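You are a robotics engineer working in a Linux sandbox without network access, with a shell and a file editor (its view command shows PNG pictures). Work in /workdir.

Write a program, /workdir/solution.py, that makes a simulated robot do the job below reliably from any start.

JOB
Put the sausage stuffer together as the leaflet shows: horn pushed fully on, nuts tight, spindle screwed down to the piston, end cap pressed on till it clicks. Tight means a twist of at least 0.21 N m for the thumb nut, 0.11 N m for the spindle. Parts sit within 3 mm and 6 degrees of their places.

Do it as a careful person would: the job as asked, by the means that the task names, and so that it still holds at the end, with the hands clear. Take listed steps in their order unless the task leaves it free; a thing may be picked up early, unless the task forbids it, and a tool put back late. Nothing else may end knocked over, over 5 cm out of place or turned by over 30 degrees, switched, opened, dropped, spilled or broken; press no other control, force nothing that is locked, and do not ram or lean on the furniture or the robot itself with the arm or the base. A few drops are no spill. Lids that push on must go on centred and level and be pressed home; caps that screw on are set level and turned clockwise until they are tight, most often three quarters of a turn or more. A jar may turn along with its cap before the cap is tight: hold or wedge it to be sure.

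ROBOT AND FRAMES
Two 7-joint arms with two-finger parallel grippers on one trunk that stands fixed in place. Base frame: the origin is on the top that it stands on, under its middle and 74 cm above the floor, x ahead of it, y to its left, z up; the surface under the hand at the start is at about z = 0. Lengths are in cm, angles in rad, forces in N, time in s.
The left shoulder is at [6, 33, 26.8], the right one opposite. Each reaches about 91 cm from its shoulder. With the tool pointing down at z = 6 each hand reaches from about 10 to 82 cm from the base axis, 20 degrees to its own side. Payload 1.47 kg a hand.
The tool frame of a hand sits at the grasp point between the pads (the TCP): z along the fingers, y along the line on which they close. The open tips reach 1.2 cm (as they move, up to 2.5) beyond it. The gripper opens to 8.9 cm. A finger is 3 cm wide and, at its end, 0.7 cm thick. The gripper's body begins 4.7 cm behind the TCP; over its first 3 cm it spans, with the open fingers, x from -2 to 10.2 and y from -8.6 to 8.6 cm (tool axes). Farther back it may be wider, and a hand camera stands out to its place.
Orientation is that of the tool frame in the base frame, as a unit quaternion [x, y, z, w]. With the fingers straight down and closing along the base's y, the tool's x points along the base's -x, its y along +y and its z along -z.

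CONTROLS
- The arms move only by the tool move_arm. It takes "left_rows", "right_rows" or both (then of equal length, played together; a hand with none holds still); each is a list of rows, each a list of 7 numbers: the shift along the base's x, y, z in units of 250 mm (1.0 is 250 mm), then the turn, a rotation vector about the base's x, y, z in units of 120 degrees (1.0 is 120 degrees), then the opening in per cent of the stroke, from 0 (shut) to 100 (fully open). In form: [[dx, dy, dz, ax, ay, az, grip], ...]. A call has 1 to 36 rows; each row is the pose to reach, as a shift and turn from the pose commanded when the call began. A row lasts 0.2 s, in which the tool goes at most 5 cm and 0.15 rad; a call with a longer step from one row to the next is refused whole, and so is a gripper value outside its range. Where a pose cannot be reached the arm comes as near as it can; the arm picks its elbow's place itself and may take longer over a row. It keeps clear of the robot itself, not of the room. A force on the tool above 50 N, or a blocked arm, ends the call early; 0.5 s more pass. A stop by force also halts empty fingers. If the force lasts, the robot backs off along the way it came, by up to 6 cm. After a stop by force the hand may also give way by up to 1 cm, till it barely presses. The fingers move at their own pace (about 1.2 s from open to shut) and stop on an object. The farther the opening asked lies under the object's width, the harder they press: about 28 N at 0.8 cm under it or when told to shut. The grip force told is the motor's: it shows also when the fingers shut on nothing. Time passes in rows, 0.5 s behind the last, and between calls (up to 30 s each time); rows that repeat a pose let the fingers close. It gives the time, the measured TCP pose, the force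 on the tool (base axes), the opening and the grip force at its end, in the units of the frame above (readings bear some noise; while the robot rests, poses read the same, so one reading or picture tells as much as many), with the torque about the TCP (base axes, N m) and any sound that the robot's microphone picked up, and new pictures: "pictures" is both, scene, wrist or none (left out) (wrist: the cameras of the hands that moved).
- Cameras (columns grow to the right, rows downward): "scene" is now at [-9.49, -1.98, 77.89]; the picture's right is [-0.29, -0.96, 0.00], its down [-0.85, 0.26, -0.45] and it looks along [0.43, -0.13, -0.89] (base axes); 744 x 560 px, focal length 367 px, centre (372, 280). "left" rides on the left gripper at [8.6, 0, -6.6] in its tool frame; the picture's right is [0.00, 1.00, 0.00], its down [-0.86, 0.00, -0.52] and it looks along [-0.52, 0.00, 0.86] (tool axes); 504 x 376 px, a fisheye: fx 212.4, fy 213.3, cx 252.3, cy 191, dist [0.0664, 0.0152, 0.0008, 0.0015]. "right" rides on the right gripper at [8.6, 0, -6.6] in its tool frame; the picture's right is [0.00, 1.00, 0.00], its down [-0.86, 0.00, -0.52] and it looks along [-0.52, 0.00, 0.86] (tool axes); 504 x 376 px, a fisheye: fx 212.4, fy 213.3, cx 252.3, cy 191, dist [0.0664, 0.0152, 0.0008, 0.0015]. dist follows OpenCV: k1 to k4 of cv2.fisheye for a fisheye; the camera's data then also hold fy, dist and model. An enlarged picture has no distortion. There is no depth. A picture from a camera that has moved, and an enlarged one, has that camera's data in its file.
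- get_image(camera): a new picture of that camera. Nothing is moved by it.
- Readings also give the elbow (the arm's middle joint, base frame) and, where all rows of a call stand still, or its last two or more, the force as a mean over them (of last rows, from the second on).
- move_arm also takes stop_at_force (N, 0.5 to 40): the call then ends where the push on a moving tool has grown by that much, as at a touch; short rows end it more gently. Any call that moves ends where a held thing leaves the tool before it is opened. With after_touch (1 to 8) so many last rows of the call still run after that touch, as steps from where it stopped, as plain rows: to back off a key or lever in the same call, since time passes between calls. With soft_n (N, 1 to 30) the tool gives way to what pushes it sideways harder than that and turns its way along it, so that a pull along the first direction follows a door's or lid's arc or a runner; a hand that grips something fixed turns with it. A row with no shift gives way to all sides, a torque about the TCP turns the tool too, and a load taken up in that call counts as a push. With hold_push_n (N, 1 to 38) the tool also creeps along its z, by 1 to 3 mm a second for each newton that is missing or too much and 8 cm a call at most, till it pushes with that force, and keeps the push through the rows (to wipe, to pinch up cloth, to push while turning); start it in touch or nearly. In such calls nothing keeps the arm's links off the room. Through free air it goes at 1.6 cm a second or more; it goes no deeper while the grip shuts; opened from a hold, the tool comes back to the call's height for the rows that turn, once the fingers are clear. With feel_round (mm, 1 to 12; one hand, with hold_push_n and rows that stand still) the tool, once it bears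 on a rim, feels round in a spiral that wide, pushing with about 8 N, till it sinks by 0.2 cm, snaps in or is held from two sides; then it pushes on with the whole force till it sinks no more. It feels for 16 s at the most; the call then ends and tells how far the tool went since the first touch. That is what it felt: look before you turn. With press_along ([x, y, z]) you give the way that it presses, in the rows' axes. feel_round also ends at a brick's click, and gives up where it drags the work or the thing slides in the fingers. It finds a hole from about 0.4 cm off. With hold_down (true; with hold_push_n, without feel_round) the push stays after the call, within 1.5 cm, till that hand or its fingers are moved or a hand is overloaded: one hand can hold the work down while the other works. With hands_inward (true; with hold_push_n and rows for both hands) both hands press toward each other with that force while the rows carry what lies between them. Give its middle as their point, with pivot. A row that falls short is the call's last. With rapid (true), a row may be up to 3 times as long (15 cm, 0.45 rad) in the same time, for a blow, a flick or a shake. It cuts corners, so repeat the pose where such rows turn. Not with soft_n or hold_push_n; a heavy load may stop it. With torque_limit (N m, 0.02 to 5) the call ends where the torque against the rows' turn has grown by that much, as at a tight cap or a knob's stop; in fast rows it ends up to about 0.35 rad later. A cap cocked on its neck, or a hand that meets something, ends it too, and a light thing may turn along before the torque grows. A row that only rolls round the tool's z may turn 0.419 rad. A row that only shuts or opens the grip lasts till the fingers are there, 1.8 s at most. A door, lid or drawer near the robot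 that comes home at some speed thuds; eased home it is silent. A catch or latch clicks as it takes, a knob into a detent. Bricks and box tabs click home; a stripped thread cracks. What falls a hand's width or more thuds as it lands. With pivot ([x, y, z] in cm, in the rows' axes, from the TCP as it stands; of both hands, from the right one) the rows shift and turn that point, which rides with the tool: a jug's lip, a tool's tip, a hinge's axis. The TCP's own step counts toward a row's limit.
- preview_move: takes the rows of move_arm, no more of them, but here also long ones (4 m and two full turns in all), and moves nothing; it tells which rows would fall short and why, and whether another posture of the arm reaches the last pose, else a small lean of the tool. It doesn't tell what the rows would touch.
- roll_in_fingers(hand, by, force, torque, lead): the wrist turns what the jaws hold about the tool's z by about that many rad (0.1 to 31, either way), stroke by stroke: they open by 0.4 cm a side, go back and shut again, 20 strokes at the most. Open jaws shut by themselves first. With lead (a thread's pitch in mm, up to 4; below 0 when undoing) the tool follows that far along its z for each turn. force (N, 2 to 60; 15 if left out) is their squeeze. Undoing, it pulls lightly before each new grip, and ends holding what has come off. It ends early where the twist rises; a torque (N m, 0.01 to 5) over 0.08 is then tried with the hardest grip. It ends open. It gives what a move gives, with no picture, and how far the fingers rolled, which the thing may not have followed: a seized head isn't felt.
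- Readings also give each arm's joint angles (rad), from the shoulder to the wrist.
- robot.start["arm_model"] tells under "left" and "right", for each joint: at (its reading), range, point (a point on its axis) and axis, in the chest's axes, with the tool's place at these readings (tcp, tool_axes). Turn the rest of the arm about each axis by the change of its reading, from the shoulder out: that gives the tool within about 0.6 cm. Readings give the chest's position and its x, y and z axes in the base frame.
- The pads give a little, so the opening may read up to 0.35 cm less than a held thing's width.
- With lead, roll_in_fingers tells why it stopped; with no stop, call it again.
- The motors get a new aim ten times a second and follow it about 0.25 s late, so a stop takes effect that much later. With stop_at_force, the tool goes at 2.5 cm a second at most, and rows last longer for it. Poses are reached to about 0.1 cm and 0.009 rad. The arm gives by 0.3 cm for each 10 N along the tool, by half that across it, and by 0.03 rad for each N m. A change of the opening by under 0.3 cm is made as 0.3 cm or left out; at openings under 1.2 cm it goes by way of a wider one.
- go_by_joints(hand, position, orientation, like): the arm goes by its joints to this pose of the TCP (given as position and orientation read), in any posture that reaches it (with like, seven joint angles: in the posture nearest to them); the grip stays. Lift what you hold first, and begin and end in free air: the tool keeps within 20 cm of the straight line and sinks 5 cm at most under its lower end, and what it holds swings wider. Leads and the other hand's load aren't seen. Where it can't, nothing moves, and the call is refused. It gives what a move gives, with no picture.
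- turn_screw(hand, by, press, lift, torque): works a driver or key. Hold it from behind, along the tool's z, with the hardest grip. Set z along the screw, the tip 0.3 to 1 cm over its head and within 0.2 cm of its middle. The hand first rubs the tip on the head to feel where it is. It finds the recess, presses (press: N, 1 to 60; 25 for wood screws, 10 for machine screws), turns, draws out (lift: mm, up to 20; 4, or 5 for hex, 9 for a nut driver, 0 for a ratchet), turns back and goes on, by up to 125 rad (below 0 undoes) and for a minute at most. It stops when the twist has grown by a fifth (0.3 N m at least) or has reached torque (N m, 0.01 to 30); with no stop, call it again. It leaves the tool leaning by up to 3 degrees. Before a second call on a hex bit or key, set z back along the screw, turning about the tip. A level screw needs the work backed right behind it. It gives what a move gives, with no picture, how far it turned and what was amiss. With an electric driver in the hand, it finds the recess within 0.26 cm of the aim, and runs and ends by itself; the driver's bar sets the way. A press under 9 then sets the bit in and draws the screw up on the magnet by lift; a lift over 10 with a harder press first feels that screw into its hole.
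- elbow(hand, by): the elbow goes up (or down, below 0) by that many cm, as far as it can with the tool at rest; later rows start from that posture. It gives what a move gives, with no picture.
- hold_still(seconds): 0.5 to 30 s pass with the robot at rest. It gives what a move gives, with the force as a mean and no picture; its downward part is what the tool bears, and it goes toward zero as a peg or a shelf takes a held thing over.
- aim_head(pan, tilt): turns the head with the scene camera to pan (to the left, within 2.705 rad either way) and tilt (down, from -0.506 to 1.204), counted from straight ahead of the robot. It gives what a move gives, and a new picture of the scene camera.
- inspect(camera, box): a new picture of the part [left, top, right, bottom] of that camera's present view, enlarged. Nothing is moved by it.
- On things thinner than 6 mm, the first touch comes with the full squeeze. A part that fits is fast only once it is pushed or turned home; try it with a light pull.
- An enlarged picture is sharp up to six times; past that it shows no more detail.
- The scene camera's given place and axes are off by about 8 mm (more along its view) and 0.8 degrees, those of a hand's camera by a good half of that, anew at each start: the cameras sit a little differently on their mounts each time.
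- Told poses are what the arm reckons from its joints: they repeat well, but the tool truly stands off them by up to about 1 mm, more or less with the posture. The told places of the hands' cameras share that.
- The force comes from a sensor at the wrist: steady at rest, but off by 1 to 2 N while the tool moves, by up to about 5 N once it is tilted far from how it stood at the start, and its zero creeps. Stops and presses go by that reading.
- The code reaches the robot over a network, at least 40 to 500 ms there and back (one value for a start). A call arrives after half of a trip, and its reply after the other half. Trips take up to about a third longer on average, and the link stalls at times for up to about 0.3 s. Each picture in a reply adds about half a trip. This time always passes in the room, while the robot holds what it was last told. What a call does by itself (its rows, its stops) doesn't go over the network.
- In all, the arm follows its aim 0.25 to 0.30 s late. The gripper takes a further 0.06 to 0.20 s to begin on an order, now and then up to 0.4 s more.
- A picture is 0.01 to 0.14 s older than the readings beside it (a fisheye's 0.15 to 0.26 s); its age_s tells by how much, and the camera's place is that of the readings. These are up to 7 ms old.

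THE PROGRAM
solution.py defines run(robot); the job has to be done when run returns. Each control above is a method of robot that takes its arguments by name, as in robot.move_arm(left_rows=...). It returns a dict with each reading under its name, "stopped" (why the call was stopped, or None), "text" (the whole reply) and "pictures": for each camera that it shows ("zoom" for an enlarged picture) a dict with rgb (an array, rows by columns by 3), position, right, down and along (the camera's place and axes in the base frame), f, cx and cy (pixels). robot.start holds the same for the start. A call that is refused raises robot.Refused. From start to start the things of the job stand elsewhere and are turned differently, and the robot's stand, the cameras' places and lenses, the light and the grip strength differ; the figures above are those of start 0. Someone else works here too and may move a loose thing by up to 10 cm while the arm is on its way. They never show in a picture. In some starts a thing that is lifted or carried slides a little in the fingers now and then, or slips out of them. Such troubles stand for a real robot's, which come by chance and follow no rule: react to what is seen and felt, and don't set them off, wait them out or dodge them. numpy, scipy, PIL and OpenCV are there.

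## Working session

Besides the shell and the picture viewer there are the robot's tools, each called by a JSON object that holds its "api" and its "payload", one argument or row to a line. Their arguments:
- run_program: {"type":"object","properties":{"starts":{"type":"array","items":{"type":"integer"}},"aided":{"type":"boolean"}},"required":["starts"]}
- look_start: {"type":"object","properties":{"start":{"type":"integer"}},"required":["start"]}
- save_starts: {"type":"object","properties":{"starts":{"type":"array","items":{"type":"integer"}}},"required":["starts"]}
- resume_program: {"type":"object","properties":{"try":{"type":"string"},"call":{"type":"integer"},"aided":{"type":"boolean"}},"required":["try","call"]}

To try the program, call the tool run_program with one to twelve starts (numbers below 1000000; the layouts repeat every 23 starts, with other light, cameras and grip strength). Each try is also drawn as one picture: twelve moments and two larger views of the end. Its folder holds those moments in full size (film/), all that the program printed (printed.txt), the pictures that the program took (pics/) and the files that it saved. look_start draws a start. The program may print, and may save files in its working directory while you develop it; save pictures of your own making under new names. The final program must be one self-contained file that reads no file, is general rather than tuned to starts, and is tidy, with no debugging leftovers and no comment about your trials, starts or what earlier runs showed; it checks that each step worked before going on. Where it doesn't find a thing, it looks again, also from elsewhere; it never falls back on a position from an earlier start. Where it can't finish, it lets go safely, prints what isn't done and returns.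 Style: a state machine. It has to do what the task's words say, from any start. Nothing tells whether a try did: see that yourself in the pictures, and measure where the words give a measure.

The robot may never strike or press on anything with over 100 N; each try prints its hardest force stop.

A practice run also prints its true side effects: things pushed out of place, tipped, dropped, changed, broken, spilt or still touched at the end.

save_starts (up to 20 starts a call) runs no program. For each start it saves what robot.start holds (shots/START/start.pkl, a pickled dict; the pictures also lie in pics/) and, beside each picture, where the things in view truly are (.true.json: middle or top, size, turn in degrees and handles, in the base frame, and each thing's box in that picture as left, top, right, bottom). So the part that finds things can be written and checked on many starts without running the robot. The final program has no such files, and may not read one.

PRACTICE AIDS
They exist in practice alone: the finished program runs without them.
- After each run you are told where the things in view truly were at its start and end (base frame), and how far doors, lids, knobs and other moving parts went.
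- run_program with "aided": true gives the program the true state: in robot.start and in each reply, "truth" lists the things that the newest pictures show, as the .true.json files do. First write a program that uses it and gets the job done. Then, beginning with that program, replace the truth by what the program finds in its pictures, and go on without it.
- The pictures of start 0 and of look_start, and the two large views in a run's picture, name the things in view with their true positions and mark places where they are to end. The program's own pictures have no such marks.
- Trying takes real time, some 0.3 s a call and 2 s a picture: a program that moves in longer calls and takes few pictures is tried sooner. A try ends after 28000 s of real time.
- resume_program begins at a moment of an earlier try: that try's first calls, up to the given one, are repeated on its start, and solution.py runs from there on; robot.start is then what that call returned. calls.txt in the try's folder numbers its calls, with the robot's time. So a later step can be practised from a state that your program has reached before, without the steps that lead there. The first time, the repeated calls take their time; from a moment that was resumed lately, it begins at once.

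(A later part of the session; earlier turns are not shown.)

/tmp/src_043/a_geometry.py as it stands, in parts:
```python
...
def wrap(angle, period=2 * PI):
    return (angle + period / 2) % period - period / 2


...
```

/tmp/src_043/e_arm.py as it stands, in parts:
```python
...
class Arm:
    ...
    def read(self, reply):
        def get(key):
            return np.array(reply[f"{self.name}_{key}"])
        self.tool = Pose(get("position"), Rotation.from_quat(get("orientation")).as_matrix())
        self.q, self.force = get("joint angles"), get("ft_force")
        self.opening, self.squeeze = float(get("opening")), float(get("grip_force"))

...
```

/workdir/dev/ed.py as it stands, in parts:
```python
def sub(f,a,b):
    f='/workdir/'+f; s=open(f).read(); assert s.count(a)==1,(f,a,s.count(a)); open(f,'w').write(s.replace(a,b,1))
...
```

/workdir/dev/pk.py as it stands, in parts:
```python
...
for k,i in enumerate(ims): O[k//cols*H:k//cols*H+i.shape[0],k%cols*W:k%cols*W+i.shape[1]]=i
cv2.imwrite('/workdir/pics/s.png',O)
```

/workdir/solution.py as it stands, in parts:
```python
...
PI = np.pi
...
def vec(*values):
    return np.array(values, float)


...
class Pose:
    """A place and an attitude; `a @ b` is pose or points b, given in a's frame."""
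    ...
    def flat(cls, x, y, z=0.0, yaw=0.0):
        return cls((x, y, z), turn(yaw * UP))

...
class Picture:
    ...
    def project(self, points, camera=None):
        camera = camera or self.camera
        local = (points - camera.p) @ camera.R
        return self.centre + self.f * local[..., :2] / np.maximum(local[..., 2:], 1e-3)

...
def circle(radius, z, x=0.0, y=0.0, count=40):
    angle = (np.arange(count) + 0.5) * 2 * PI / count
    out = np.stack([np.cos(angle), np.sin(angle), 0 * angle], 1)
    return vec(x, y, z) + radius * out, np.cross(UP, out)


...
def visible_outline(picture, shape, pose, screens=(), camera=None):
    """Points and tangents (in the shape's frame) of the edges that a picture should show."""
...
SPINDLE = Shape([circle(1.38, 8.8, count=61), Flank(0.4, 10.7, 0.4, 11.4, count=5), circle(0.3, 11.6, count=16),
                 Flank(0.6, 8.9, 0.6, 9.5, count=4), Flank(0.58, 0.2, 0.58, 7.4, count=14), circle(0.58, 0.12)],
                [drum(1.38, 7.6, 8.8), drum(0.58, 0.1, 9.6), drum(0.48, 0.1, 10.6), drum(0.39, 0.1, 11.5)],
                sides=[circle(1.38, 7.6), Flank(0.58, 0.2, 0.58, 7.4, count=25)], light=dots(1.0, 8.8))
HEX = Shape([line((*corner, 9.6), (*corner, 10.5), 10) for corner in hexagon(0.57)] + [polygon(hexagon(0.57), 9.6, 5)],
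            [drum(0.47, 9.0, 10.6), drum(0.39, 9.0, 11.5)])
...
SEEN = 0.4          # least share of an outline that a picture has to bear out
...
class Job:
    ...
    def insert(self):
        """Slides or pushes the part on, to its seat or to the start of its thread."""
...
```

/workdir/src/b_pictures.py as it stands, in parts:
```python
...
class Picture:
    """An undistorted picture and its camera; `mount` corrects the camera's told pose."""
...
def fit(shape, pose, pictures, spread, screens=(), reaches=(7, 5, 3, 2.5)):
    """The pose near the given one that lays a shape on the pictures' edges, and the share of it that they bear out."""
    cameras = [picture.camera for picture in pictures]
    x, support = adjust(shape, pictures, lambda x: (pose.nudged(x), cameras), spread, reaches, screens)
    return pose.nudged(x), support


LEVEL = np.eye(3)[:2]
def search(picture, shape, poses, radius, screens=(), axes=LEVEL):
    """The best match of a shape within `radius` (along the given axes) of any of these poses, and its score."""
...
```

```bash
cd /workdir && sed -n 1,260p src/b_pictures.py
```

```text
# ------------------------------------------------------------------ pictures

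FAINT = 5.0         # a step of colour, per pixel, that half counts as an edge


class Picture:
    """An undistorted picture and its camera; `mount` corrects the camera's told pose."""

    def __init__(self, data, mount=np.zeros(6)):
        self.rgb = np.asarray(data["rgb"], np.uint8)
        axes = np.array([data["right"], data["down"], data["along"]], float).T
        self.told = Pose(data["position"], turn(turn_of(axes)))
        self.camera = self.told.nudged(mount)
        self.f = data["f"]
        self.centre = vec(data["cx"], data["cy"]) - 0.5
        self.size = vec(self.rgb.shape[1], self.rgb.shape[0])
        self.smooth = cv2.GaussianBlur(self.rgb.astype(np.float32), (0, 0), 0.8)
        self.fields = {}

    def project(self, points, camera=None):
        camera = camera or self.camera
        local = (points - camera.p) @ camera.R
        return self.centre + self.f * local[..., :2] / np.maximum(local[..., 2:], 1e-3)

    def inside(self, pixels, margin=2):
        return np.all((pixels >= margin) & (pixels < self.size - 1 - margin), -1)

    def scale(self, point):
        """Pixels to the centimetre at a point."""
        return self.f / ((point - self.camera.p) @ self.camera.R[:, 2])

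    def edge_field(self, blur):
        """For each pixel, the doubled direction of its colour step, with a length from 0 (none) to 1 (clear)."""
        if blur not in self.fields:
            steps = np.zeros(self.rgb.shape[:2] + (2,), np.float32)
            for channel in cv2.split(self.rgb):
                image = cv2.GaussianBlur(channel.astype(np.float32), (0, 0), blur)
                dx, dy = (cv2.Sobel(image, cv2.CV_32F, *order, scale=blur / 8) for order in ((1, 0), (0, 1)))
                steps[..., 0] += dx * dx - dy * dy
                steps[..., 1] += 2 * dx * dy
            steps /= np.hypot(steps[..., :1], steps[..., 1:]) + FAINT ** 2
            self.fields = {blur: steps}
        return self.fields[blur]


def resized(data, factor):
    rgb = cv2.resize(np.asarray(data["rgb"], np.uint8), None, fx=factor, fy=factor,
                     interpolation=cv2.INTER_AREA if factor < 1 else cv2.INTER_LINEAR)
    return {**data, "rgb": rgb, **{key: factor * data[key] for key in ("f", "cx", "cy")}}


def sample(image, pixels):
    flat = np.asarray(pixels, np.float32).reshape(-1, 2)
    rows = -(-len(flat) // 1024)
    grid = np.resize(flat, (rows, 1024, 2))
    values = cv2.remap(image, grid, None, cv2.INTER_LINEAR, borderMode=cv2.BORDER_REPLICATE)
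    return values.reshape((-1,) + image.shape[2:])[:len(flat)].reshape(pixels.shape[:-1] + image.shape[2:])


def lens_pixels(lens, local):
    """Pixels of points (in camera axes) in a camera's own, unenlarged view."""
    out = np.maximum(np.hypot(local[:, 0], local[:, 1]), 1e-9)
    angle = np.arctan2(out, local[:, 2])
    if lens.get("model") == "fisheye":
        radius = angle * (1 + sum(k * angle ** (2 * i + 2) for i, k in enumerate(lens["dist"])))
    else:
        radius = np.tan(np.minimum(angle, 1.5))
    focal = vec(lens["f"], lens.get("fy", lens["f"]))
    return vec(lens["cx"], lens["cy"]) + focal * local[:, :2] * (radius / out)[:, None]


# ------------------------------------------------------- outlines and fitting

OBLIQUE = vec(30, 20, 50)       # an eye from which a shape shows its whole extent


def circle(radius, z, x=0.0, y=0.0, count=40):
    angle = (np.arange(count) + 0.5) * 2 * PI / count
    out = np.stack([np.cos(angle), np.sin(angle), 0 * angle], 1)
    return vec(x, y, z) + radius * out, np.cross(UP, out)


def line(a, b, count=12):
    a, b = np.array(a, float), np.array(b, float)
    share = (np.arange(count)[:, None] + 1) / (count + 1)
    return a + share * (b - a), np.tile(unit(b - a), (count, 1))


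def polygon(corners, z, count=12):
    corners = [(*corner, z) for corner in corners]
    sides = [line(a, b, count) for a, b in zip(corners, corners[1:] + corners[:1])]
    return np.concatenate([p for p, _ in sides]), np.concatenate([t for _, t in sides])


def moved(pose, edge):
    return pose @ edge[0], edge[1] @ pose.R.T


class Flank:
    """The two sides of a cone frustum as they show from an eye; the cone stands on the z axis of `pose`."""

    def __init__(self, r0, z0, r1, z1, pose=Pose(), count=8):
        self.r0, self.z0, self.r1, self.z1, self.pose, self.count = r0, z0, r1, z1, pose, count

    def edge(self, eye):
        eye = self.pose.inverse() @ eye
        radius_at_eye = self.r0 + (self.r1 - self.r0) * (eye[2] - self.z0) / (self.z1 - self.z0)
        spread = np.arccos(np.clip(radius_at_eye / max(np.hypot(*eye[:2]), 1e-6), -1, 1))
        outs = [heading(np.arctan2(eye[1], eye[0]) + side * spread) for side in (-1, 1)]
        sides = [line(out * self.r0 + self.z0 * UP, out * self.r1 + self.z1 * UP, self.count) for out in outs]
        return moved(self.pose, [np.concatenate(both) for both in zip(*sides)])


class Brow:
    """The far half of a level circle: the outline of a dome."""

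    def __init__(self, radius, z):
        self.points, self.tangents = circle(radius, z)

    def edge(self, eye):
        far = np.argsort(self.points[:, :2] @ eye[:2])[:len(self.points) // 2]
        return self.points[far], self.tangents[far]


class Shape:
    """A rigid thing: the edges that show from above, the solids that fill it, the turn about its z after which it
    looks the same, the further edges that tell it from the side, and points of each of its colours."""

    lies = Pose()
    core = None         # a round part of it that is easier to find than the whole

    def __init__(self, edges, solids, period=0.0, sides=(), **marks):
        self.edges, self.solids, self.period, self.sides = edges, solids, period, list(sides)
        self.marks = {colour: np.array(points, float) for colour, points in marks.items()}

    def outline(self, eye):
        edges = self.edges + self.sides * bool(unit(eye)[2] < 0.5)
        edges = [edge if isinstance(edge, tuple) else edge.edge(eye) for edge in edges]
        return np.concatenate([p for p, _ in edges]), np.concatenate([t for _, t in edges])

    def resting(self, R):
        """The pose with this attitude in which it just touches the table."""
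        return Pose(UP * max(np.abs(own.R[2]) @ half + radius * np.sin(own.tilt) - own.p[2]
                             for own, half, radius in placed(Pose(R=R), self.solids)), R)

    def turned_over(self, pose):
        """The pose in which it takes the same place end over end."""
        return pose @ self.resting(turn(vec(0, PI, 0)))

    def bounds(self, margin=0.0):
        """Corners of the box round its edges."""
        points = self.outline(OBLIQUE)[0]
        low, high = points.min(0) - margin, points.max(0) + margin
        return np.array([(x, y, z) for x in (low[0], high[0]) for y in (low[1], high[1]) for z in (low[2], high[2])])


class Group(Shape):
    """Shapes in their poses, as one rigid thing; only edges within `radius` of its origin count."""

    def __init__(self, members, radius=np.inf):
        super().__init__([], [solid for shape, pose in members for solid in placed(pose, shape.solids)], 2 * PI)
        self.members, self.radius = members, radius
        for shape, pose in members:
            for colour, points in shape.marks.items():
                self.marks[colour] = np.r_[self.marks.get(colour, np.zeros((0, 3))), pose @ points]

    def outline(self, eye):
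        edges = [moved(pose, shape.outline(pose.inverse() @ eye)) for shape, pose in self.members]
        points, tangents = (np.concatenate(both) for both in zip(*edges))
        near = np.linalg.norm(points, axis=1) < self.radius
        return points[near], tangents[near]


class Fallen(Group):
    """A shape tipped over by `tilt` toward `side`, with the middle of its marks over the origin. The marks are
    given inside of it, and lifted to its top. `holds` are points of it, with its width across its axis there; those
    with a third entry have that width along the axis."""

    def __init__(self, shape, tilt, holds, side=0.0, **marks):
        lies = shape.resting(turn(tilt * heading(side + PI / 2)))
        self.lies = lies.shifted(-np.mean(lies @ np.concatenate(list(marks.values())), 0) * vec(1, 1, 0))
        self.holds, self.side = holds, side
        super().__init__([(shape, self.lies)])
        self.marks = {}
        for colour, points in marks.items():
            columns = (self.lies @ points)[:, None] + np.arange(6, 0, -0.05)[:, None] * UP
            tops = np.argmax(Solids(self.solids).distance(columns) < 0.05, 1)
            self.marks[colour] = columns[np.arange(len(columns)), tops]


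RAY_STEPS = np.r_[0.12, 0.25, 0.45, np.arange(0.7, 6, 0.35), np.arange(6, 24, 0.6)]


def hidden(points, eye, solids):
    """Which points lie behind a solid, as seen from the eye."""
    to_eye = eye - points
    steps = np.minimum(RAY_STEPS, np.linalg.norm(to_eye, axis=1)[:, None] - 1.0)
    return Solids(solids).distance(points[:, None] + steps[..., None] * unit(to_eye)[:, None]).min(1) < -0.03


def covered(picture, points, solids, margin):
    """Like `hidden`, for many points: those within `margin` of a solid's image that lie lower than its top."""
    pixels, behind = picture.project(points), np.zeros(len(points), bool)
    for pose, half, radius in solids:
        corners = np.array(list(product(*zip(-half, half))))
        hull = pose @ (corners[:, None] + circle(radius, 0, count=12)[0]).reshape(-1, 3)
        if ((hull - picture.camera.p) @ picture.camera.R[:, 2]).min() > 0.5:
            sides = ConvexHull(picture.project(hull)).equations
            inside = (pixels @ sides[:, :2].T + sides[:, 2]).max(1) < margin * picture.scale(pose.p)
            behind |= inside & (points[:, 2] < hull[:, 2].max())
    return behind


def visible_outline(picture, shape, pose, screens=(), camera=None):
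    """Points and tangents (in the shape's frame) of the edges that a picture should show."""
    camera = camera or picture.camera
    points, tangents = shape.outline(pose.inverse() @ camera.p)
    world = pose @ points
    shown = picture.inside(picture.project(world, camera), 4)
    shown &= ~hidden(world, camera.p, placed(pose, shape.solids) + list(screens))
    return points[shown], tangents[shown]


def across(picture, pose, points, tangents, camera=None):
    """Pixels of edge points and the unit directions across the edges there."""
    pixels = picture.project(pose @ points, camera)
    along = unit(picture.project(pose @ (points + 0.01 * tangents), camera) - pixels)
    return pixels, along[:, ::-1] * vec(-1, 1)


def find_edges(picture, pixels, normals, reach):
    """Offsets along the normals to the clearest step of colour within reach, and how clear it is (0 to 1)."""
    offsets = np.arange(-reach - 1.5, reach + 1.6, 0.5)
    along = normals[:, ::-1] * vec(1, -1)
    grid = (pixels[:, None, None] + offsets[:, None, None] * normals[:, None, None]
            + np.linspace(-3, 3, 5)[:, None] * along[:, None, None])
    profile = sample(picture.smooth, grid).mean(2)
    slope = np.linalg.norm(profile[:, 4:] - profile[:, :-4], axis=-1) / 2
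    offsets = offsets[3:-3]
    before, here, after = slope[:, :-2], slope[:, 1:-1], slope[:, 2:]
    peaks = np.where((here >= before) & (here > after), np.sqrt(here) * np.exp(-0.5 * (offsets / reach) ** 2), 0)
    rows, best = np.arange(len(pixels)), peaks.argmax(1)
    before, here, after = before[rows, best], here[rows, best], after[rows, best]
    shift = 0.25 * (before - after) / np.minimum(before - 2 * here + after, -1e-6)
    clarity = here ** 2 / (here ** 2 + FAINT ** 2) * (peaks[rows, best] > 0)
    return offsets[best] + np.clip(shift, -0.5, 0.5), clarity


def adjust(shape, pictures, unpack, spread, reaches, screens):
    """Robust least squares of an outline on the pictures' edges. `unpack` turns the unknowns, which are
    expected within `spread` of zero, into the shape's pose and the cameras. Gives them and the support."""
    spread = np.array(spread, float)
    free = np.flatnonzero(spread)
    x, support = np.zeros(len(spread)), 0.0
    for reach in reaches:
        pose, cameras = unpack(x)
        marks, clarity = [], []
        for picture, camera in zip(pictures, cameras):
```

```bash
cd /workdir && cat src/f_scene.py; cat runs/043_start164/pics/779_zoom.json
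```

```text
# --------------------------------------------------------------------- scene

FOUND = 0.48        # least product of the shares of a thing's outline and colours that a picture has to bear out


def find_table(picture):
    """The pose of the table top: the rectangle of its size that covers the most wood."""
    ahead = picture.project(level_grid(np.arange(8.0, 42), np.arange(-30.0, 30)))
    wood = np.median(tint(sample(picture.smooth, ahead)), (0, 1))
    is_wood = (np.linalg.norm(tint(picture.smooth) - wood, axis=2) < 0.15).astype(np.float32)
    grid, best = level_grid(np.arange(-100.0, 130), np.arange(-130.0, 130)), (0.4, None)
    for yaw in np.radians(np.arange(-80, 81)):
        points = Pose.flat(0, 0, 0, yaw) @ grid
        pixels = picture.project(points)
        cover = cv2.blur(sample(is_wood, pixels) * picture.inside(pixels),
                         tuple(int(2 * half) for half in TABLE_HALF[::-1]), borderType=cv2.BORDER_CONSTANT)
        if cover.max() > best[0]:
            best = cover.max(), Pose.flat(*points.reshape(-1, 3)[cover.argmax()], yaw)
    if best[1] is None:
        raise Trouble("the table doesn't show")
    return best[1]


class Scene:
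    """Where the things are, as far as that is known, and the search for those that aren't."""

    def __init__(self, cell):
        self.cell = cell
        self.poses = {}
        self.rides_on = {"horn": "rest", "spindle": "rest"}
        self.lost = {name: None for name in SHAPES if name not in self.rides_on}    # with their last poses
        self.misses = {name: [] for name in SHAPES}     # poses in which a hand didn't find a thing
        self.tumbled = set()    # parts that have fallen, and may lie any way
        self.held = None        # the name of the part that a hand has
        self.anchored = False   # whether a hand's camera has measured the base
        self.skew = Pose()      # what corrects the head camera's told pose
        self.doubt = None       # for each of the cell's spots, how much it is worth a closer look
        self.looks = 0          # since a thing was last lost
        self.eyes = []          # the places from which the hands have searched since then

    def solids(self, *skip):
        return [solid for name, pose in self.poses.items() if name not in skip and name != self.held
                for solid in placed(pose, SHAPES[name].solids)]

    def carrier(self, name):
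        return self.rides_on.get(name, name)

    def known_solids(self):
        return self.solids(*(name for name in self.poses if self.carrier(name) in self.lost))

    def forget(self, name):
        """A thing isn't where it should be; it is most likely near there."""
        name = self.carrier(name)
        self.lost[name], self.looks, self.eyes = self.poses[name], 0, []
        self.misses[name].append(self.poses[name])
        self.move(name, self.poses[name].shifted(-self.poses[name].p * UP))
        self.doubt = 1e-6 + self.nearness(self.poses[name].p, 8)

    def nearness(self, place, radius):
        return 1 / (1 + (np.linalg.norm(self.cell.spots - place, axis=-1) / radius) ** 6)

    def move(self, name, pose):
        """Sets a thing's pose; what it stands on and what stands on that go along."""
        change = pose @ self.poses[name].inverse()
        for other in self.poses:
            if self.carrier(other) == self.carrier(name):
                self.poses[other] = change @ self.poses[other]

    def lift(self, name):
        self.rides_on.pop(name, None)
        self.misses[name] = []

    def mount(self, name, pose):
        self.poses[name], self.rides_on[name] = pose, "base"

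    def anchor(self, base):
        """Takes the base's exact pose. The head can then be set right by it, and the leaflet be measured anew."""
        self.move("base", base)
        self.anchored, self.doubt = True, None
        self.lost["leaflet"] = None

    def free_places(self, name, lies):
        """Places on the table, near the base, with room for a part that lies like this and for the hand round it."""
        cell, turns = self.cell, spins(8)
        spots, outline = cell.spots, lies @ SHAPES[name].outline(OBLIQUE)[0][::5] * vec(1, 1, 0)
        points = spots[:, None, None] + np.array([spin @ outline for spin in turns])
        room = np.minimum(Solids(self.solids(name)).distance(points + UP), cell.room.distance(points) - 10).min(2)
        edge = np.min(TABLE_HALF - np.abs(cell.table.inverse() @ points)[..., :2], (2, 3))
        reach = np.array([np.linalg.norm(spots - arm.chain.foot, axis=1) for arm in cell.arms.values()])
        cost = np.linalg.norm(spots - self.poses["base"].p, axis=1) + 5 * np.maximum(np.abs(reach - 44) - 19, 0).sum(0)
        cost = np.where((room > 2) & (edge > 4), cost[:, None] + 5 * np.maximum(7 - room, 0), np.inf).ravel()
        best = np.argsort(cost)[:min(96, np.isfinite(cost).sum())]
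        if not len(best):
            raise Trouble("the table has no free spot")
        return [Pose(spots[i // len(turns)]) @ turns[i % len(turns)] for i in best]

    # ---- finding things in a picture

    def members(self, name):
        """A thing and those that stand on it, each with its pose in the thing's frame."""
        riders = [other for other, carrier in self.rides_on.items() if carrier == name]
        if name == "rest":
            return {name: Pose(), **{other: ON_REST[other] for other in riders}}
        return {name: Pose(), **{other: self.poses[name].inverse() @ self.poses[other] for other in riders}}

    def figure(self, name):
        members = self.members(name)
        return Group([(SHAPES[other], pose) for other, pose in members.items()]) if len(members) > 1 else SHAPES[name]

    def guises(self, name):
        """The shapes in which a lost thing may show."""
        fallen = FALLS.get(name, []) if self.lost[name] else []
        return fallen if name == "horn" else [self.figure(name)] + fallen

    def floor(self, spots):
        """The spots, lifted onto the plate of the base or of the rest where they lie on it."""
        for name, half, top in (("base", (7.7, 9.2), PLATE_TOP), ("rest", (5.7, 4.7), 0.8)):
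            if name not in self.lost:
                on_plate = np.all(np.abs(self.poses[name].inverse() @ spots)[:, :2] < half, 1)
                spots = spots + top * on_plate[:, None] * UP
        return spots

    def refuted(self, name, pose):
        """How often a hand has missed the thing in this very pose."""
        return sum(np.linalg.norm(pose.p - missed.p) < 1 and pose.R[:, 2] @ missed.R[:, 2] > 0.95
                   for missed in self.misses[name])

    def has_room(self, shape, pose):
        """Whether a shape in this pose keeps out of the known things."""
        others = Solids(self.known_solids())
        return (others.distance(Solids(placed(pose, shape.solids)).centre).min() > 0.1
                and np.percentile(others.distance(pose @ shape.outline(50 * UP)[0]), 10) > -0.3)

    def hidden(self, picture, points, screens, margin):
        """Which points the robot or the known things hide from a camera."""
        centres, radii = self.cell.body()
        far = np.linalg.norm(centres[0] - picture.camera.p, axis=1) > radii + 12
        return (~picture.inside(picture.project(points))
                | screened(picture.camera.p, points, (centres[:, far], radii[far] + margin))[0]
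                | covered(picture, points, self.known_solids() + screens, margin))

    def detect(self, picture, maps, patches, names, screens=(), close=False):
        """Looks for those of these things that are lost, on these patches of the table. Only a `close` look can
        find a thing where a hand has missed it before."""
        screens, before = list(screens), len(self.lost)
        level, sighted = self.floor(patches.reshape(-1, 3)), []
        level = level[~self.hidden(picture, level + 0.5 * UP, screens, -1.0)]
        for name in [name for name in names if name in self.lost]:
            others = self.known_solids() + screens
            least = FOUND - 0.02 * min(self.looks, 9) * (close and name in self.tumbled)    # it may lie askew
            for shape in self.guises(name):
                for pose, support in sightings(picture, maps, shape, level, others):
                    score = support * colour_match(picture, maps, shape, pose, others)
                    refuted = self.refuted(name, pose @ shape.lies)
                    if score > least + 0.08 * max(refuted - 1, 0) and (close or not refuted):
                        rank = score - 0.02 * shape.lies.tilt - 0.3 * refuted
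                        sighted.append((rank, name, shape, pose, least / support))
        for _, name, shape, pose, least in sorted(sighted, key=lambda one: -one[0]):
            if (name in self.lost and self.has_room(shape, pose)
                    and colour_match(picture, maps, shape, pose, self.known_solids() + screens) > least):
                self.poses.update({other: pose @ shape.lies @ own for other, own in self.members(name).items()})
                self.tumbled |= {name} if shape.lies.tilt > 1 else set()
                del self.lost[name]
        if len(self.lost) < before and self.lost.keys() & set(names):
            self.detect(picture, maps, patches, names, screens, close)

    # ---- the head's search

    def overview(self):
        """The head's view of the whole table, pieced together from enlarged pictures."""
        whole = self.cell.call("aim_head", pan=0.0, tilt=1.2)["pictures"]["scene"]
        picture, zoom = Picture(whole), 3
        pixels = picture.project(np.concatenate([self.cell.spots, self.cell.spots + 12 * UP]))
        low, high = np.clip([pixels.min(0) - 10, pixels.max(0) + 10], 0, picture.size).astype(int)
        tile = (picture.size / zoom).astype(int)
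        rgb = cv2.resize(picture.rgb[low[1]:high[1], low[0]:high[0]], None, fx=zoom, fy=zoom)
        centre = (picture.centre + 0.5 - low) * zoom
        for corner in product(*(np.linspace(a, max(a, b - side), int(np.ceil((b - a) / (side - 4))))
                                for a, b, side in zip(low, high, tile))):
            corner = np.minimum(corner, picture.size - tile).astype(int)
            part = Picture(self.cell.zoom("scene", corner, corner + tile))
            scale = zoom * picture.f / part.f
            onto = np.c_[scale * np.eye(2), centre - 0.5 - scale * part.centre]
            cv2.warpAffine(part.rgb, onto, rgb.shape[1::-1], rgb, borderMode=cv2.BORDER_TRANSPARENT)
        return Picture({**whole, "rgb": rgb, "f": zoom * whole["f"], "cx": centre[0], "cy": centre[1]})

    def clear_view(self):
        cell = self.cell
        if cell.table is None:
            whole = cell.call("aim_head", pan=0.0, tilt=1.2)["pictures"]["scene"]
            cell.head = np.array(whole["position"])
            cell.set_table(find_table(Picture(whole)))
        unknown = [] if "leaflet" in self.poses else [box((-150, 150), (-150, 150), (0, 24))]
        for arm in cell.arms.values():
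            arm.park(self.solids() + cell.counter + unknown)

    def set_head_right(self, picture):
        """Corrects the head camera's pose so that the bare base shows where it is, and measures the table anew."""
        base = self.poses["base"]
        seen = search(picture, BASE, [base @ Pose.flat(0, 0, 0, yaw) for yaw in (0, -0.02, 0.02, -0.04, 0.04)], 4.0)[0]
        seen, support = fit(BASE, seen, [picture], (1, 1, 1.2, 0.012, 0.012, 0.03), reaches=WIDE)
        if support > FOUND:
            self.skew = base @ seen.inverse() @ self.skew
            picture.camera = self.skew @ picture.told
            guesses = [self.cell.table @ Pose.flat(0, 0, 0, k / 100) for k in range(-4, 5)]
            table = search(picture, TABLE, guesses, 6.0)[0]
            self.cell.set_table(fit(TABLE, table, [picture], (1, 1, 0, 0, 0, 0.01), reaches=WIDE)[0])

    def survey(self, picture):
        """Looks for the lost things in the head's picture, and notes where a hand should look for those left."""
        cell = self.cell
        picture.camera = self.skew @ picture.told
        maps = colour_maps(picture, cell.spots)
        self.detect(picture, maps, cell.patches, ["base"])
        if "base" not in self.lost and "base" not in self.rides_on.values():
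            self.set_head_right(picture)
        self.detect(picture, maps, cell.patches, ["leaflet"])
        if self.anchored:
            self.detect(picture, maps, cell.patches, SHAPES)
            hidden = self.hidden(picture, cell.patches.reshape(-1, 3), [], 1.0).reshape(len(cell.spots), -1)
            strange = (coloured(picture, maps, "wood", cell.patches) < 0.3) & ~hidden
            free = Solids(self.known_solids()).distance(cell.spots) > 1.5
            likely = free * self.nearness(self.poses["base"].p, 50)
            likely += sum(30 * self.nearness(last.p * vec(1, 1, 0), 12) for last in self.lost.values() if last)
            self.doubt = (1e-6 + likely) * (0.03 + hidden.mean(1) + 20 * np.minimum(strange.mean(1), 0.3))

    # ---- a hand's search

    def most_doubtful(self):
        """The middle of the patch of table that is most worth a closer look."""
        spots = self.cell.spots
        nearness = self.nearness(spots[:, None], 9)
        weights = self.doubt * nearness[(nearness @ self.doubt).argmax()]
        return weights @ spots / weights.sum()

    def rate_view(self, arm, tool, target):
        """The cost of a look at the target: it should be near, show well clear of the fingers, and from a new side."""
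        aside = np.linalg.norm(unit(tool.inverse() @ target - arm.eye.p) - unit(vec(-0.2, 0, 1)))
        stale = sum(np.linalg.norm(tool @ arm.eye.p - eye) < 9 for eye in self.eyes)
        return 0.4 * np.linalg.norm(tool @ vec(4, 0, 26) - target) + 5 * aside + 3 * stale

    def examine(self, picture, screens):
        """Looks for the lost things in a hand's picture."""
        cell = self.cell
        pixels = picture.project(cell.spots)
        patches = cell.patches[picture.inside(pixels)]
        if len(patches):
            maps = colour_maps(picture, patches[:, ::7].reshape(-1, 3))
            self.detect(picture, maps, patches, SHAPES, screens, close=True)
        shown = ~self.hidden(picture, cell.spots, screens, 1.0) & picture.inside(pixels, 60)
        self.doubt *= np.where(shown, 0.1, 1.0)
        self.eyes.append(picture.camera.p)
{"position": [30.6, -14.22, 32.84], "right": [-0.1086, -0.9941, 0.0042], "down": [-0.8461, 0.0945, 0.5246], "along": [-0.5219, 0.0534, -0.8513], "f": 1880.1, "cx": 223.2, "cy": -65.6, "age_s": 0.168}
```

```bash
cd /workdir && sed -n 260,330p src/b_pictures.py; cat > /tmp/hex.py <<'E'
import sys,json,glob,os,re
sys.path.insert(0,'/workdir')
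import numpy as np, cv2
from solution import *
def load(f):
    d=json.load(open(f.replace('.png','.json'))); d['rgb']=cv2.imread(f)[...,::-1].copy(); return d
pic=Picture(load('runs/043_start164/pics/779_zoom.png'))
sp=Pose.flat(22.0,-13.3,12.2,0)
r=search(pic,SPINDLE,[sp],1.5,[],LEVEL)[0]
sp,s=fit(SPINDLE,r,[pic],(0.5,0.5,0,0,0,0),[]); print(sp.p,s)
yaw=np.radians(3)
for dx,dy in ((0,0),(0.03,0),(0,0.03),(-0.03,0),(0,-0.03)):
  out=[]
  for k in (0,-1,1,-2,2,-3,3,-4,4,5):
    pose=Pose.flat(*(sp.p+(dx,dy,0)),yaw+k*PI/30)
    rough=search(pic,HEX,[pose],0.12,[],LEVEL)[0]
    f,s=fit(HEX,rough,[pic],(0.05,0.05,0,0,0,0.1),[])
    out.append(f"{k}:{np.degrees(f.yaw):.0f}/{s:.2f}")
  print(' '.join(out))
E
OMP_NUM_THREADS=1 python /tmp/hex.py
```

```text
        for picture, camera in zip(pictures, cameras):
            points, tangents = visible_outline(picture, shape, pose, screens, camera)
            if len(points) < 6:
                return x, 0.0
            pixels, normals = across(picture, pose, points, tangents, camera)
            offsets, clear = find_edges(picture, pixels, normals, reach)
            marks.append((points, pixels + offsets[:, None] * normals, normals))
            clarity.append(clear)
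        clarity = np.concatenate(clarity)

        def misses(values):
            at, eyes = unpack(values)
            return np.concatenate([np.sum((picture.project(at @ points, eye) - edges) * normals, 1)
                                   for picture, eye, (points, edges, normals) in zip(pictures, eyes, marks)])

        miss = misses(x)
        J = np.stack([(misses(x + 1e-4 * np.eye(len(x))[i]) - miss) / 1e-4 for i in free], 1)
        step = np.zeros(len(free))
        for width in (0.8, 0.6, 0.45, 0.35, 0.3, 0.3):
            weight = clarity / (1 + ((miss + J @ step) / (width * reach)) ** 2) ** 2
            step = -np.linalg.solve(J.T @ (weight[:, None] * J) + np.diag(spread[free] ** -2),
                                    J.T @ (weight * miss) + x[free] / spread[free] ** 2)
        x[free] += step
        support = np.mean(clarity * (np.abs(miss + J @ step) < 1.2))
    return x, support


WIDE = 10, 7, 5, 4, 3, 2.5      # pixels within which edges are sought, round after round, from a rough guess


def fit(shape, pose, pictures, spread, screens=(), reaches=(7, 5, 3, 2.5)):
    """The pose near the given one that lays a shape on the pictures' edges, and the share of it that they bear out."""
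    cameras = [picture.camera for picture in pictures]
    x, support = adjust(shape, pictures, lambda x: (pose.nudged(x), cameras), spread, reaches, screens)
    return pose.nudged(x), support


LEVEL = np.eye(3)[:2]


def search(picture, shape, poses, radius, screens=(), axes=LEVEL):
    """The best match of a shape within `radius` (along the given axes) of any of these poses, and its score."""
    scale = picture.scale(poses[0].p)
    step = max(2.5 / scale, radius / 28)
    steps = picture.edge_field(round(0.9 * step * scale) / 2)
    ticks = np.arange(-int(radius / step), int(radius / step) + 1) * step
    shifts = np.array(list(product(ticks, repeat=len(axes)))) @ axes
    shifts = shifts[np.linalg.norm(shifts, axis=1) <= radius + 1e-6]
    likely = 1 - 0.2 * np.sum(shifts ** 2, 1) / radius ** 2
    best = poses[0], 0.0
    for pose in poses:
        points, tangents = visible_outline(picture, shape, pose, screens)
        if len(points) < 6:
            continue
        normals = across(picture, pose, points, tangents)[1]
        wanted = np.stack([normals[:, 0] ** 2 - normals[:, 1] ** 2, 2 * normals[:, 0] * normals[:, 1]], 1)
        pixels = picture.project((pose @ points) + shifts[:, None])
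        scores = likely * np.mean(np.sum(sample(steps, pixels) * wanted, 2) * picture.inside(pixels), 1)
        if scores.max() > best[1]:
            best = pose.shifted(shifts[scores.argmax()]), scores.max()
    return best


# ------------------------------------------------------------------- colours

WOOD = vec(0.28, -0.37)
COLOURS = {"wood": (0, 0), "light": (-0.27, 0.34), "red": (0.97, 0.27), "brass": (0.05, -0.95), "meat": (0.16, 0.22)}


def tint(rgb):
    """Colour without brightness: the logarithms of red and of blue against green."""
[ 21.34213894 -13.43850365  12.2       ] 0.26271477
0:4/0.29 -1:-4/0.39 1:11/0.35 -2:-8/0.29 2:11/0.33 -3:-14/0.24 3:15/0.29 -4:-20/0.23 4:35/0.29 5:37/0.23
0:4/0.41 -1:-4/0.39 1:11/0.35 -2:-8/0.29 2:11/0.34 -3:-14/0.24 3:15/0.30 -4:-18/0.26 4:35/0.29 5:37/0.23
0:4/0.41 -1:-4/0.39 1:11/0.35 -2:-8/0.29 2:11/0.33 -3:-14/0.24 3:15/0.29 -4:-20/0.23 4:35/0.29 5:37/0.23
0:4/0.29 -1:-4/0.39 1:11/0.35 -2:-8/0.31 2:13/0.30 -3:-14/0.22 3:15/0.31 -4:-20/0.23 4:35/0.29 5:37/0.24
0:4/0.29 -1:-4/0.39 1:11/0.35 -2:-8/0.31 2:11/0.33 -3:-14/0.22 3:15/0.29 -4:-20/0.23 4:35/0.29 5:37/0.23
```

```bash
cd /workdir && cat > /tmp/hex.py <<'E'
import sys,json,glob,os,re
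sys.path.insert(0,'/workdir')
import numpy as np, cv2
from solution import *
def load(f):
    d=json.load(open(f.replace('.png','.json'))); d['rgb']=cv2.imread(f)[...,::-1].copy(); return d
p0=Picture(load('runs/043_start164/pics/778_zoom.png'))
pic=Picture(load('runs/043_start164/pics/779_zoom.png'))
best=None
for dz in (-0.6,-0.3,0,0.3,0.6):
    sp=Pose.flat(22.0,-13.3,12.2+dz,0)
    r=search(p0,SPINDLE,[sp],1.5,[],LEVEL)[0]
    sp,s=fit(SPINDLE,r,[p0],(0.5,0.5,0.5,0.01,0.01,0),[]); print(sp.p,s)
    if best is None or s>best[1]: best=sp,s
sp=best[0]
yaw=np.radians(3)
for dx,dy in ((0,0),(0.05,0),(0,0.05),(-0.05,0),(0,-0.05),(0.1,0),(-0.1,0)):
  out=[]
  for k in (0,-1,1,-2,2,-3,3,-4,4,5):
    pose=Pose.flat(*(sp.p+(dx,dy,0)),yaw+k*PI/30)
    rough=search(pic,HEX,[pose],0.12,[],LEVEL)[0]
    f,s=fit(HEX,rough,[pic],(0.05,0.05,0,0,0,0.1),[])
    out.append(f"{k}:{np.degrees(f.yaw):.0f}/{s:.2f}")
  print(' '.join(out))
im=pic.rgb.copy()
pts=visible_outline(pic,HEX,Pose.flat(*sp.p,yaw))[0]
for p in pic.project(Pose.flat(*sp.p,yaw)@pts): cv2.circle(im,tuple(int(v) for v in p),1,(255,0,0),-1)
cv2.imwrite('pics/s.png',im[...,::-1])
E
OMP_NUM_THREADS=1 python /tmp/hex.py
```

```text
[ 22.07042186 -13.51634675  11.89772121] 0.37967947
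[ 22.09002543 -13.51926135  11.94475326] 0.34145883
[ 21.92897271 -13.56266022  12.72894928] 0.7718149
[ 21.93203458 -13.56070764  12.72968199] 0.7807078
[ 21.93364479 -13.56212578  12.73166106] 0.77184767
0:2/0.60 -1:2/0.61 1:7/0.40 -2:-8/0.38 2:7/0.37 -3:-8/0.37 3:24/0.24 -4:-16/0.24 4:35/0.23 5:37/0.26
0:2/0.60 -1:2/0.42 1:7/0.39 -2:-8/0.48 2:10/0.32 -3:-17/0.36 3:19/0.23 -4:-16/0.24 4:35/0.23 5:37/0.27
0:2/0.60 -1:2/0.61 1:2/0.61 -2:-8/0.45 2:10/0.27 -3:-12/0.29 3:19/0.23 -4:-18/0.33 4:29/0.22 5:34/0.23
0:2/0.60 -1:2/0.61 1:7/0.39 -2:-8/0.45 2:15/0.23 -3:-10/0.39 3:23/0.24 -4:-17/0.22 4:35/0.23 5:36/0.25
0:2/0.61 -1:2/0.61 1:7/0.41 -2:-8/0.37 2:7/0.37 -3:-8/0.37 3:24/0.24 -4:-22/0.27 4:34/0.23 5:36/0.25
0:2/0.42 -1:2/0.42 1:7/0.37 -2:-8/0.37 2:11/0.32 -3:-12/0.24 3:24/0.24 -4:-16/0.22 4:35/0.23 5:36/0.25
0:2/0.55 -1:2/0.60 1:2/0.56 -2:-8/0.45 2:15/0.27 -3:-10/0.39 3:21/0.19 -4:-18/0.24 4:27/0.19 5:36/0.18
```

```bash
cd /workdir && diff runs/043_start164/solution.py solution.py && echo same; cat > /tmp/hex2.py <<'E'
import sys,json,glob,os,re
sys.path.insert(0,'/workdir')
import numpy as np, cv2
from solution import *
def load(f):
    d=json.load(open(f.replace('.png','.json'))); d['rgb']=cv2.imread(f)[...,::-1].copy(); return d
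pic=Picture(load('runs/043_start164/pics/779_zoom.png'))
rng=np.random.default_rng(0)
from collections import Counter
c=Counter(); far=Counter()
for i in range(120):
  p=vec(21.932,-13.561,12.73)+rng.normal(0,0.07,3); yaw=np.radians(3+rng.normal(0,0.5))
  out=[]
  for k in (0,-1,1,-2,2,-3,3,-4,4,5):
    pose=Pose.flat(*p,yaw+k*PI/30)
    rough=search(pic,HEX,[pose],0.12,[],LEVEL)[0]
    f,s=fit(HEX,rough,[pic],(0.05,0.05,0,0,0,0.1),[])
    out.append((s,np.degrees(f.yaw)))
  s,y=max(out); c[round(y/3)*3 if s>SEEN else 'base']+=1; far[round(max(o[1] for o in out)/5)*5]+=1
print(c,far)
E
OMP_NUM_THREADS=1 python /tmp/hex2.py
```

```text
same
Counter({3: 113, 0: 4, 'base': 3}) Counter({35: 92, 30: 19, 40: 9})
```

```bash
cd /workdir && python - <<'E'
import json,glob,os,numpy as np
for f in sorted(glob.glob('runs/043_start164/pics/*_zoom.json'),key=lambda s:int(os.path.basename(s).split('_')[0]))[-60:]:
    d=json.load(open(f)); r=d['right']; print(os.path.basename(f)[:4], d['position'], round(np.degrees(np.arctan2(-r[0],r[1])),1), d['f'])
E
```

```text
575_ [26.89, -27.75, 5.98] -36.7 1512.3
589_ [40.87, -7.08, 26.5] 60.1 1335.1
590_ [40.87, -7.08, 26.51] 60.1 998.8
603_ [39.97, -17.47, 22.52] 90.2 1331.2
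604_ [39.97, -17.47, 22.52] 90.2 1365.1
605_ [39.97, -17.47, 22.52] 90.2 1331.2
611_ [42.25, -12.82, 32.71] 120.0 402.0
616_ [38.25, -8.1, 26.28] -10.4 1497.3
617_ [38.25, -8.1, 26.28] -10.4 1499.8
619_ [40.0, -8.19, 16.36] -10.9 1463.7
620_ [40.0, -8.19, 16.36] -10.9 1466.0
631_ [39.86, -20.63, 15.79] 89.9 1293.4
641_ [44.18, -16.29, 22.49] 119.8 1449.7
642_ [44.18, -16.29, 22.5] 119.8 1466.0
644_ [44.32, -16.0, 13.01] 120.2 1502.3
645_ [44.32, -16.0, 13.01] 120.2 1527.5
653_ [28.12, -21.3, 29.31] 93.7 1254.3
654_ [28.12, -21.3, 29.31] 93.7 774.8
659_ [28.28, -21.57, 24.46] 93.1 1273.6
667_ [20.88, -7.79, 23.92] -37.2 1245.7
674_ [22.01, -6.5, 23.69] -47.8 1242.3
680_ [25.37, -21.24, 23.8] 73.5 1244.0
683_ [25.34, -21.24, 28.83] 73.5 1743.5
690_ [52.4, -33.98, 22.38] -75.2 1396.5
692_ [52.2, -34.18, 12.92] -74.7 1452.1
705_ [7.71, -11.78, 29.28] -11.9 1287.9
706_ [7.71, -11.78, 29.28] -11.9 1193.6
711_ [7.71, -11.82, 24.48] -11.4 1308.3
719_ [17.35, -22.07, 23.76] 98.3 1254.3
725_ [15.73, -22.17, 23.6] 87.4 1254.3
732_ [24.61, -15.16, 23.37] 169.3 1249.2
735_ [24.58, -15.17, 28.37] 169.3 1676.3
739_ [36.61, 2.1, 29.61] -156.8 1373.3
741_ [36.58, 2.08, 20.07] -156.3 950.8
750_ [30.45, -12.5, 33.11] -175.9 544.4
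751_ [30.45, -12.5, 33.11] -175.9 681.0
758_ [30.45, -12.82, 29.17] -177.8 583.0
764_ [13.84, -16.43, 28.37] 21.2 492.6
770_ [13.75, -16.36, 27.91] 20.5 494.3
775_ [30.63, -14.2, 27.85] 173.8 498.5
778_ [30.6, -14.21, 32.86] 173.8 942.0
779_ [30.6, -14.22, 32.84] 173.8 1880.1
786_ [26.98, -19.46, 22.49] 30.2 1564.1
788_ [26.9, -19.44, 12.94] 30.2 1676.3
797_ [14.52, -17.76, 36.54] 30.8 1512.3
798_ [14.51, -17.77, 36.54] 30.8 1710.8
803_ [14.19, -17.72, 30.11] 30.3 1492.5
806_ [14.18, -17.63, 34.81] 30.3 1868.6
813_ [35.82, 26.64, 22.42] -109.3 825.9
815_ [35.98, 26.71, 12.99] -108.8 700.9
824_ [14.6, -19.22, 37.16] 61.1 586.0
825_ [14.6, -19.22, 37.16] 61.1 1695.0
831_ [17.74, -20.77, 31.14] 61.1 588.3
834_ [17.72, -20.74, 35.85] 61.1 733.0
840_ [11.48, -7.11, 22.6] 30.1 1634.2
842_ [11.47, -7.13, 13.02] 30.1 1788.0
852_ [14.38, -17.76, 37.34] 30.8 1594.2
853_ [14.38, -17.76, 37.34] 30.8 1304.6
872_ [14.56, -17.93, 32.47] 31.8 1655.0
911_ [14.36, -17.93, 40.65] 31.8 1880.1
```

```bash
cd /workdir && sed -i 's/rng.normal(0,0.07,3)/rng.normal(0,0.2,3)/; s/range(120)/range(500)/' /tmp/hex2.py && OMP_NUM_THREADS=1 python /tmp/hex2.py; grep -n "def look" -A16 src/e_arm.py; grep -n "turn_spindle_frame" -B3 -A8 solution.py | head -60
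```

```text
Counter({'base': 240, 3: 196, -3: 36, -9: 12, 0: 11, 6: 4, 18: 1}) Counter({35: 274, 30: 163, 40: 58, 25: 3, 45: 2})
256:    def look(self, points):
257-        """An enlarged picture of the hand's camera that takes in these points."""
258-        pixels = lens_pixels(self.lens, self.camera.inverse() @ points)
259-        size = np.array(self.lens["rgb"].shape[1::-1])
260-        low = np.clip(pixels.min(0) - 2, 0, size - 12)
261-        high = np.clip(pixels.max(0) + 2, low + 12, size)
262-        zoom = self.cell.zoom(self.name, low, high)
263-        distance = np.median(np.linalg.norm(points - self.camera.p, axis=1))
264-        return Picture(resized(zoom, min(1.0, FINEST * distance / zoom["f"])), self.mount)
265-
266-    def screens(self):
267-        return placed(self.tool, gripper_screens(self.opening))
268-
269-
270-class Cell:
271-    """The robot with its two arms, and the table and walls around it."""
272-
2174-        self.unbrace()
2175-        self.scene.mount(step.name, self.seat @ step.hangs)
2176-        if step.name == "spindle":
2177:            self.turn_spindle_frame()
2178-        self.todo.pop(0)
2179-        self.troubles, self.relays, self.engaged, self.failed, self.seat = 0, 0, False, [], None
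2180-        return self.seek if self.todo else self.finish
2181-
2182:    def turn_spindle_frame(self):
2183-        """Lays the spindle's x through the corner of its hexagon that points most nearly along the base's x."""
2184-        place, yaw = self.scene.poses["spindle"].p, self.scene.poses["base"].yaw
2185-        poses = [Pose.flat(*place, yaw + k * PI / 30) for k in (0, -1, 1, -2, 2, -3, 3, -4, 4, 5)]
2186-        found, support = self.see(HEX, poses, ["spindle"], (0.05, 0.05, 0, 0, 0, 0.1), 0.12)
2187-        self.scene.poses["spindle"] = Pose.flat(*place, found.yaw if support > SEEN else yaw)
2188-
2189-    def recover(self):
2190-        """Draws back from whatever went wrong, and goes on from where the part now is."""
```

```bash
cd /workdir && grep -n "^FINEST" solution.py; sed -i 's/rng.normal(0,0.2,3)/rng.normal(0,0.05,3)/; s/range(500)/range(200)/' /tmp/hex2.py && sed -i "s#^pic=.*#d=load('runs/043_start164/pics/779_zoom.png'); pic=Picture(resized(d,min(1,FINEST*13.5/d['f'])))#" /tmp/hex2.py && OMP_NUM_THREADS=1 python /tmp/hex2.py
```

```text
976:FINEST = 38.0       # pixels to the centimetre; finer pictures show knurls and bevels that the outlines leave out
Counter({0: 105, 3: 78, 60: 17}) Counter({60: 154, 50: 20, 35: 12, 30: 6, 25: 5, 40: 2, 55: 1})
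```

```bash
cd /workdir && cat dev/ed.py && python - <<'E'
exec(open('/workdir/dev/ed.py').read())
sub(G,'''        self.scene.poses["spindle"] = Pose.flat(*place, found.yaw if support > SEEN else yaw)
''','''        twist = wrap(found.yaw - yaw, PI / 3) if support > SEEN else 0.0
        self.scene.poses["spindle"] = Pose.flat(*place, yaw + twist)
''')
E
cat dev/mockall.sh; grep -n "def turn_spindle_frame" -A8 src/g_job.py
```

```text
def sub(f,a,b):
    f='/workdir/'+f; s=open(f).read(); assert s.count(a)==1,(f,a,s.count(a)); open(f,'w').write(s.replace(a,b,1))
def between(f,a,b,new):
    f='/workdir/'+f; s=open(f).read(); i=s.index(a); j=s.index(b,i) if b else len(s); open(f,'w').write(s[:i]+new+s[j:])
A,B,C,D,E,F,G=['src/'+x for x in 'a_geometry.py b_pictures.py c_parts.py d_kinematics.py e_arm.py f_scene.py g_job.py'.split()]
#!/bin/bash
# usage: mockall.sh from to
export OMP_NUM_THREADS=1; cd /workdir
timeout 3000 python dev/mock.py $(seq $1 2 $2) > /tmp/m1.txt 2>&1 &
timeout 3000 python dev/mock.py $(seq $(($1+1)) 2 $2) > /tmp/m2.txt 2>&1; wait
cat /tmp/m1.txt /tmp/m2.txt | grep -v "is put together" | sed 's/first :/n1:/; s/second:/n2:/' | cut -c1-200
657:    def turn_spindle_frame(self):
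658-        """Lays the spindle's x through the corner of its hexagon that points most nearly along the base's x."""
659-        place, yaw = self.scene.poses["spindle"].p, self.scene.poses["base"].yaw
660-        poses = [Pose.flat(*place, yaw + k * PI / 30) for k in (0, -1, 1, -2, 2, -3, 3, -4, 4, 5)]
661-        found, support = self.see(HEX, poses, ["spindle"], (0.05, 0.05, 0, 0, 0, 0.1), 0.12)
662-        twist = wrap(found.yaw - yaw, PI / 3) if support > SEEN else 0.0
663-        self.scene.poses["spindle"] = Pose.flat(*place, yaw + twist)
664-
665-    def recover(self):
```

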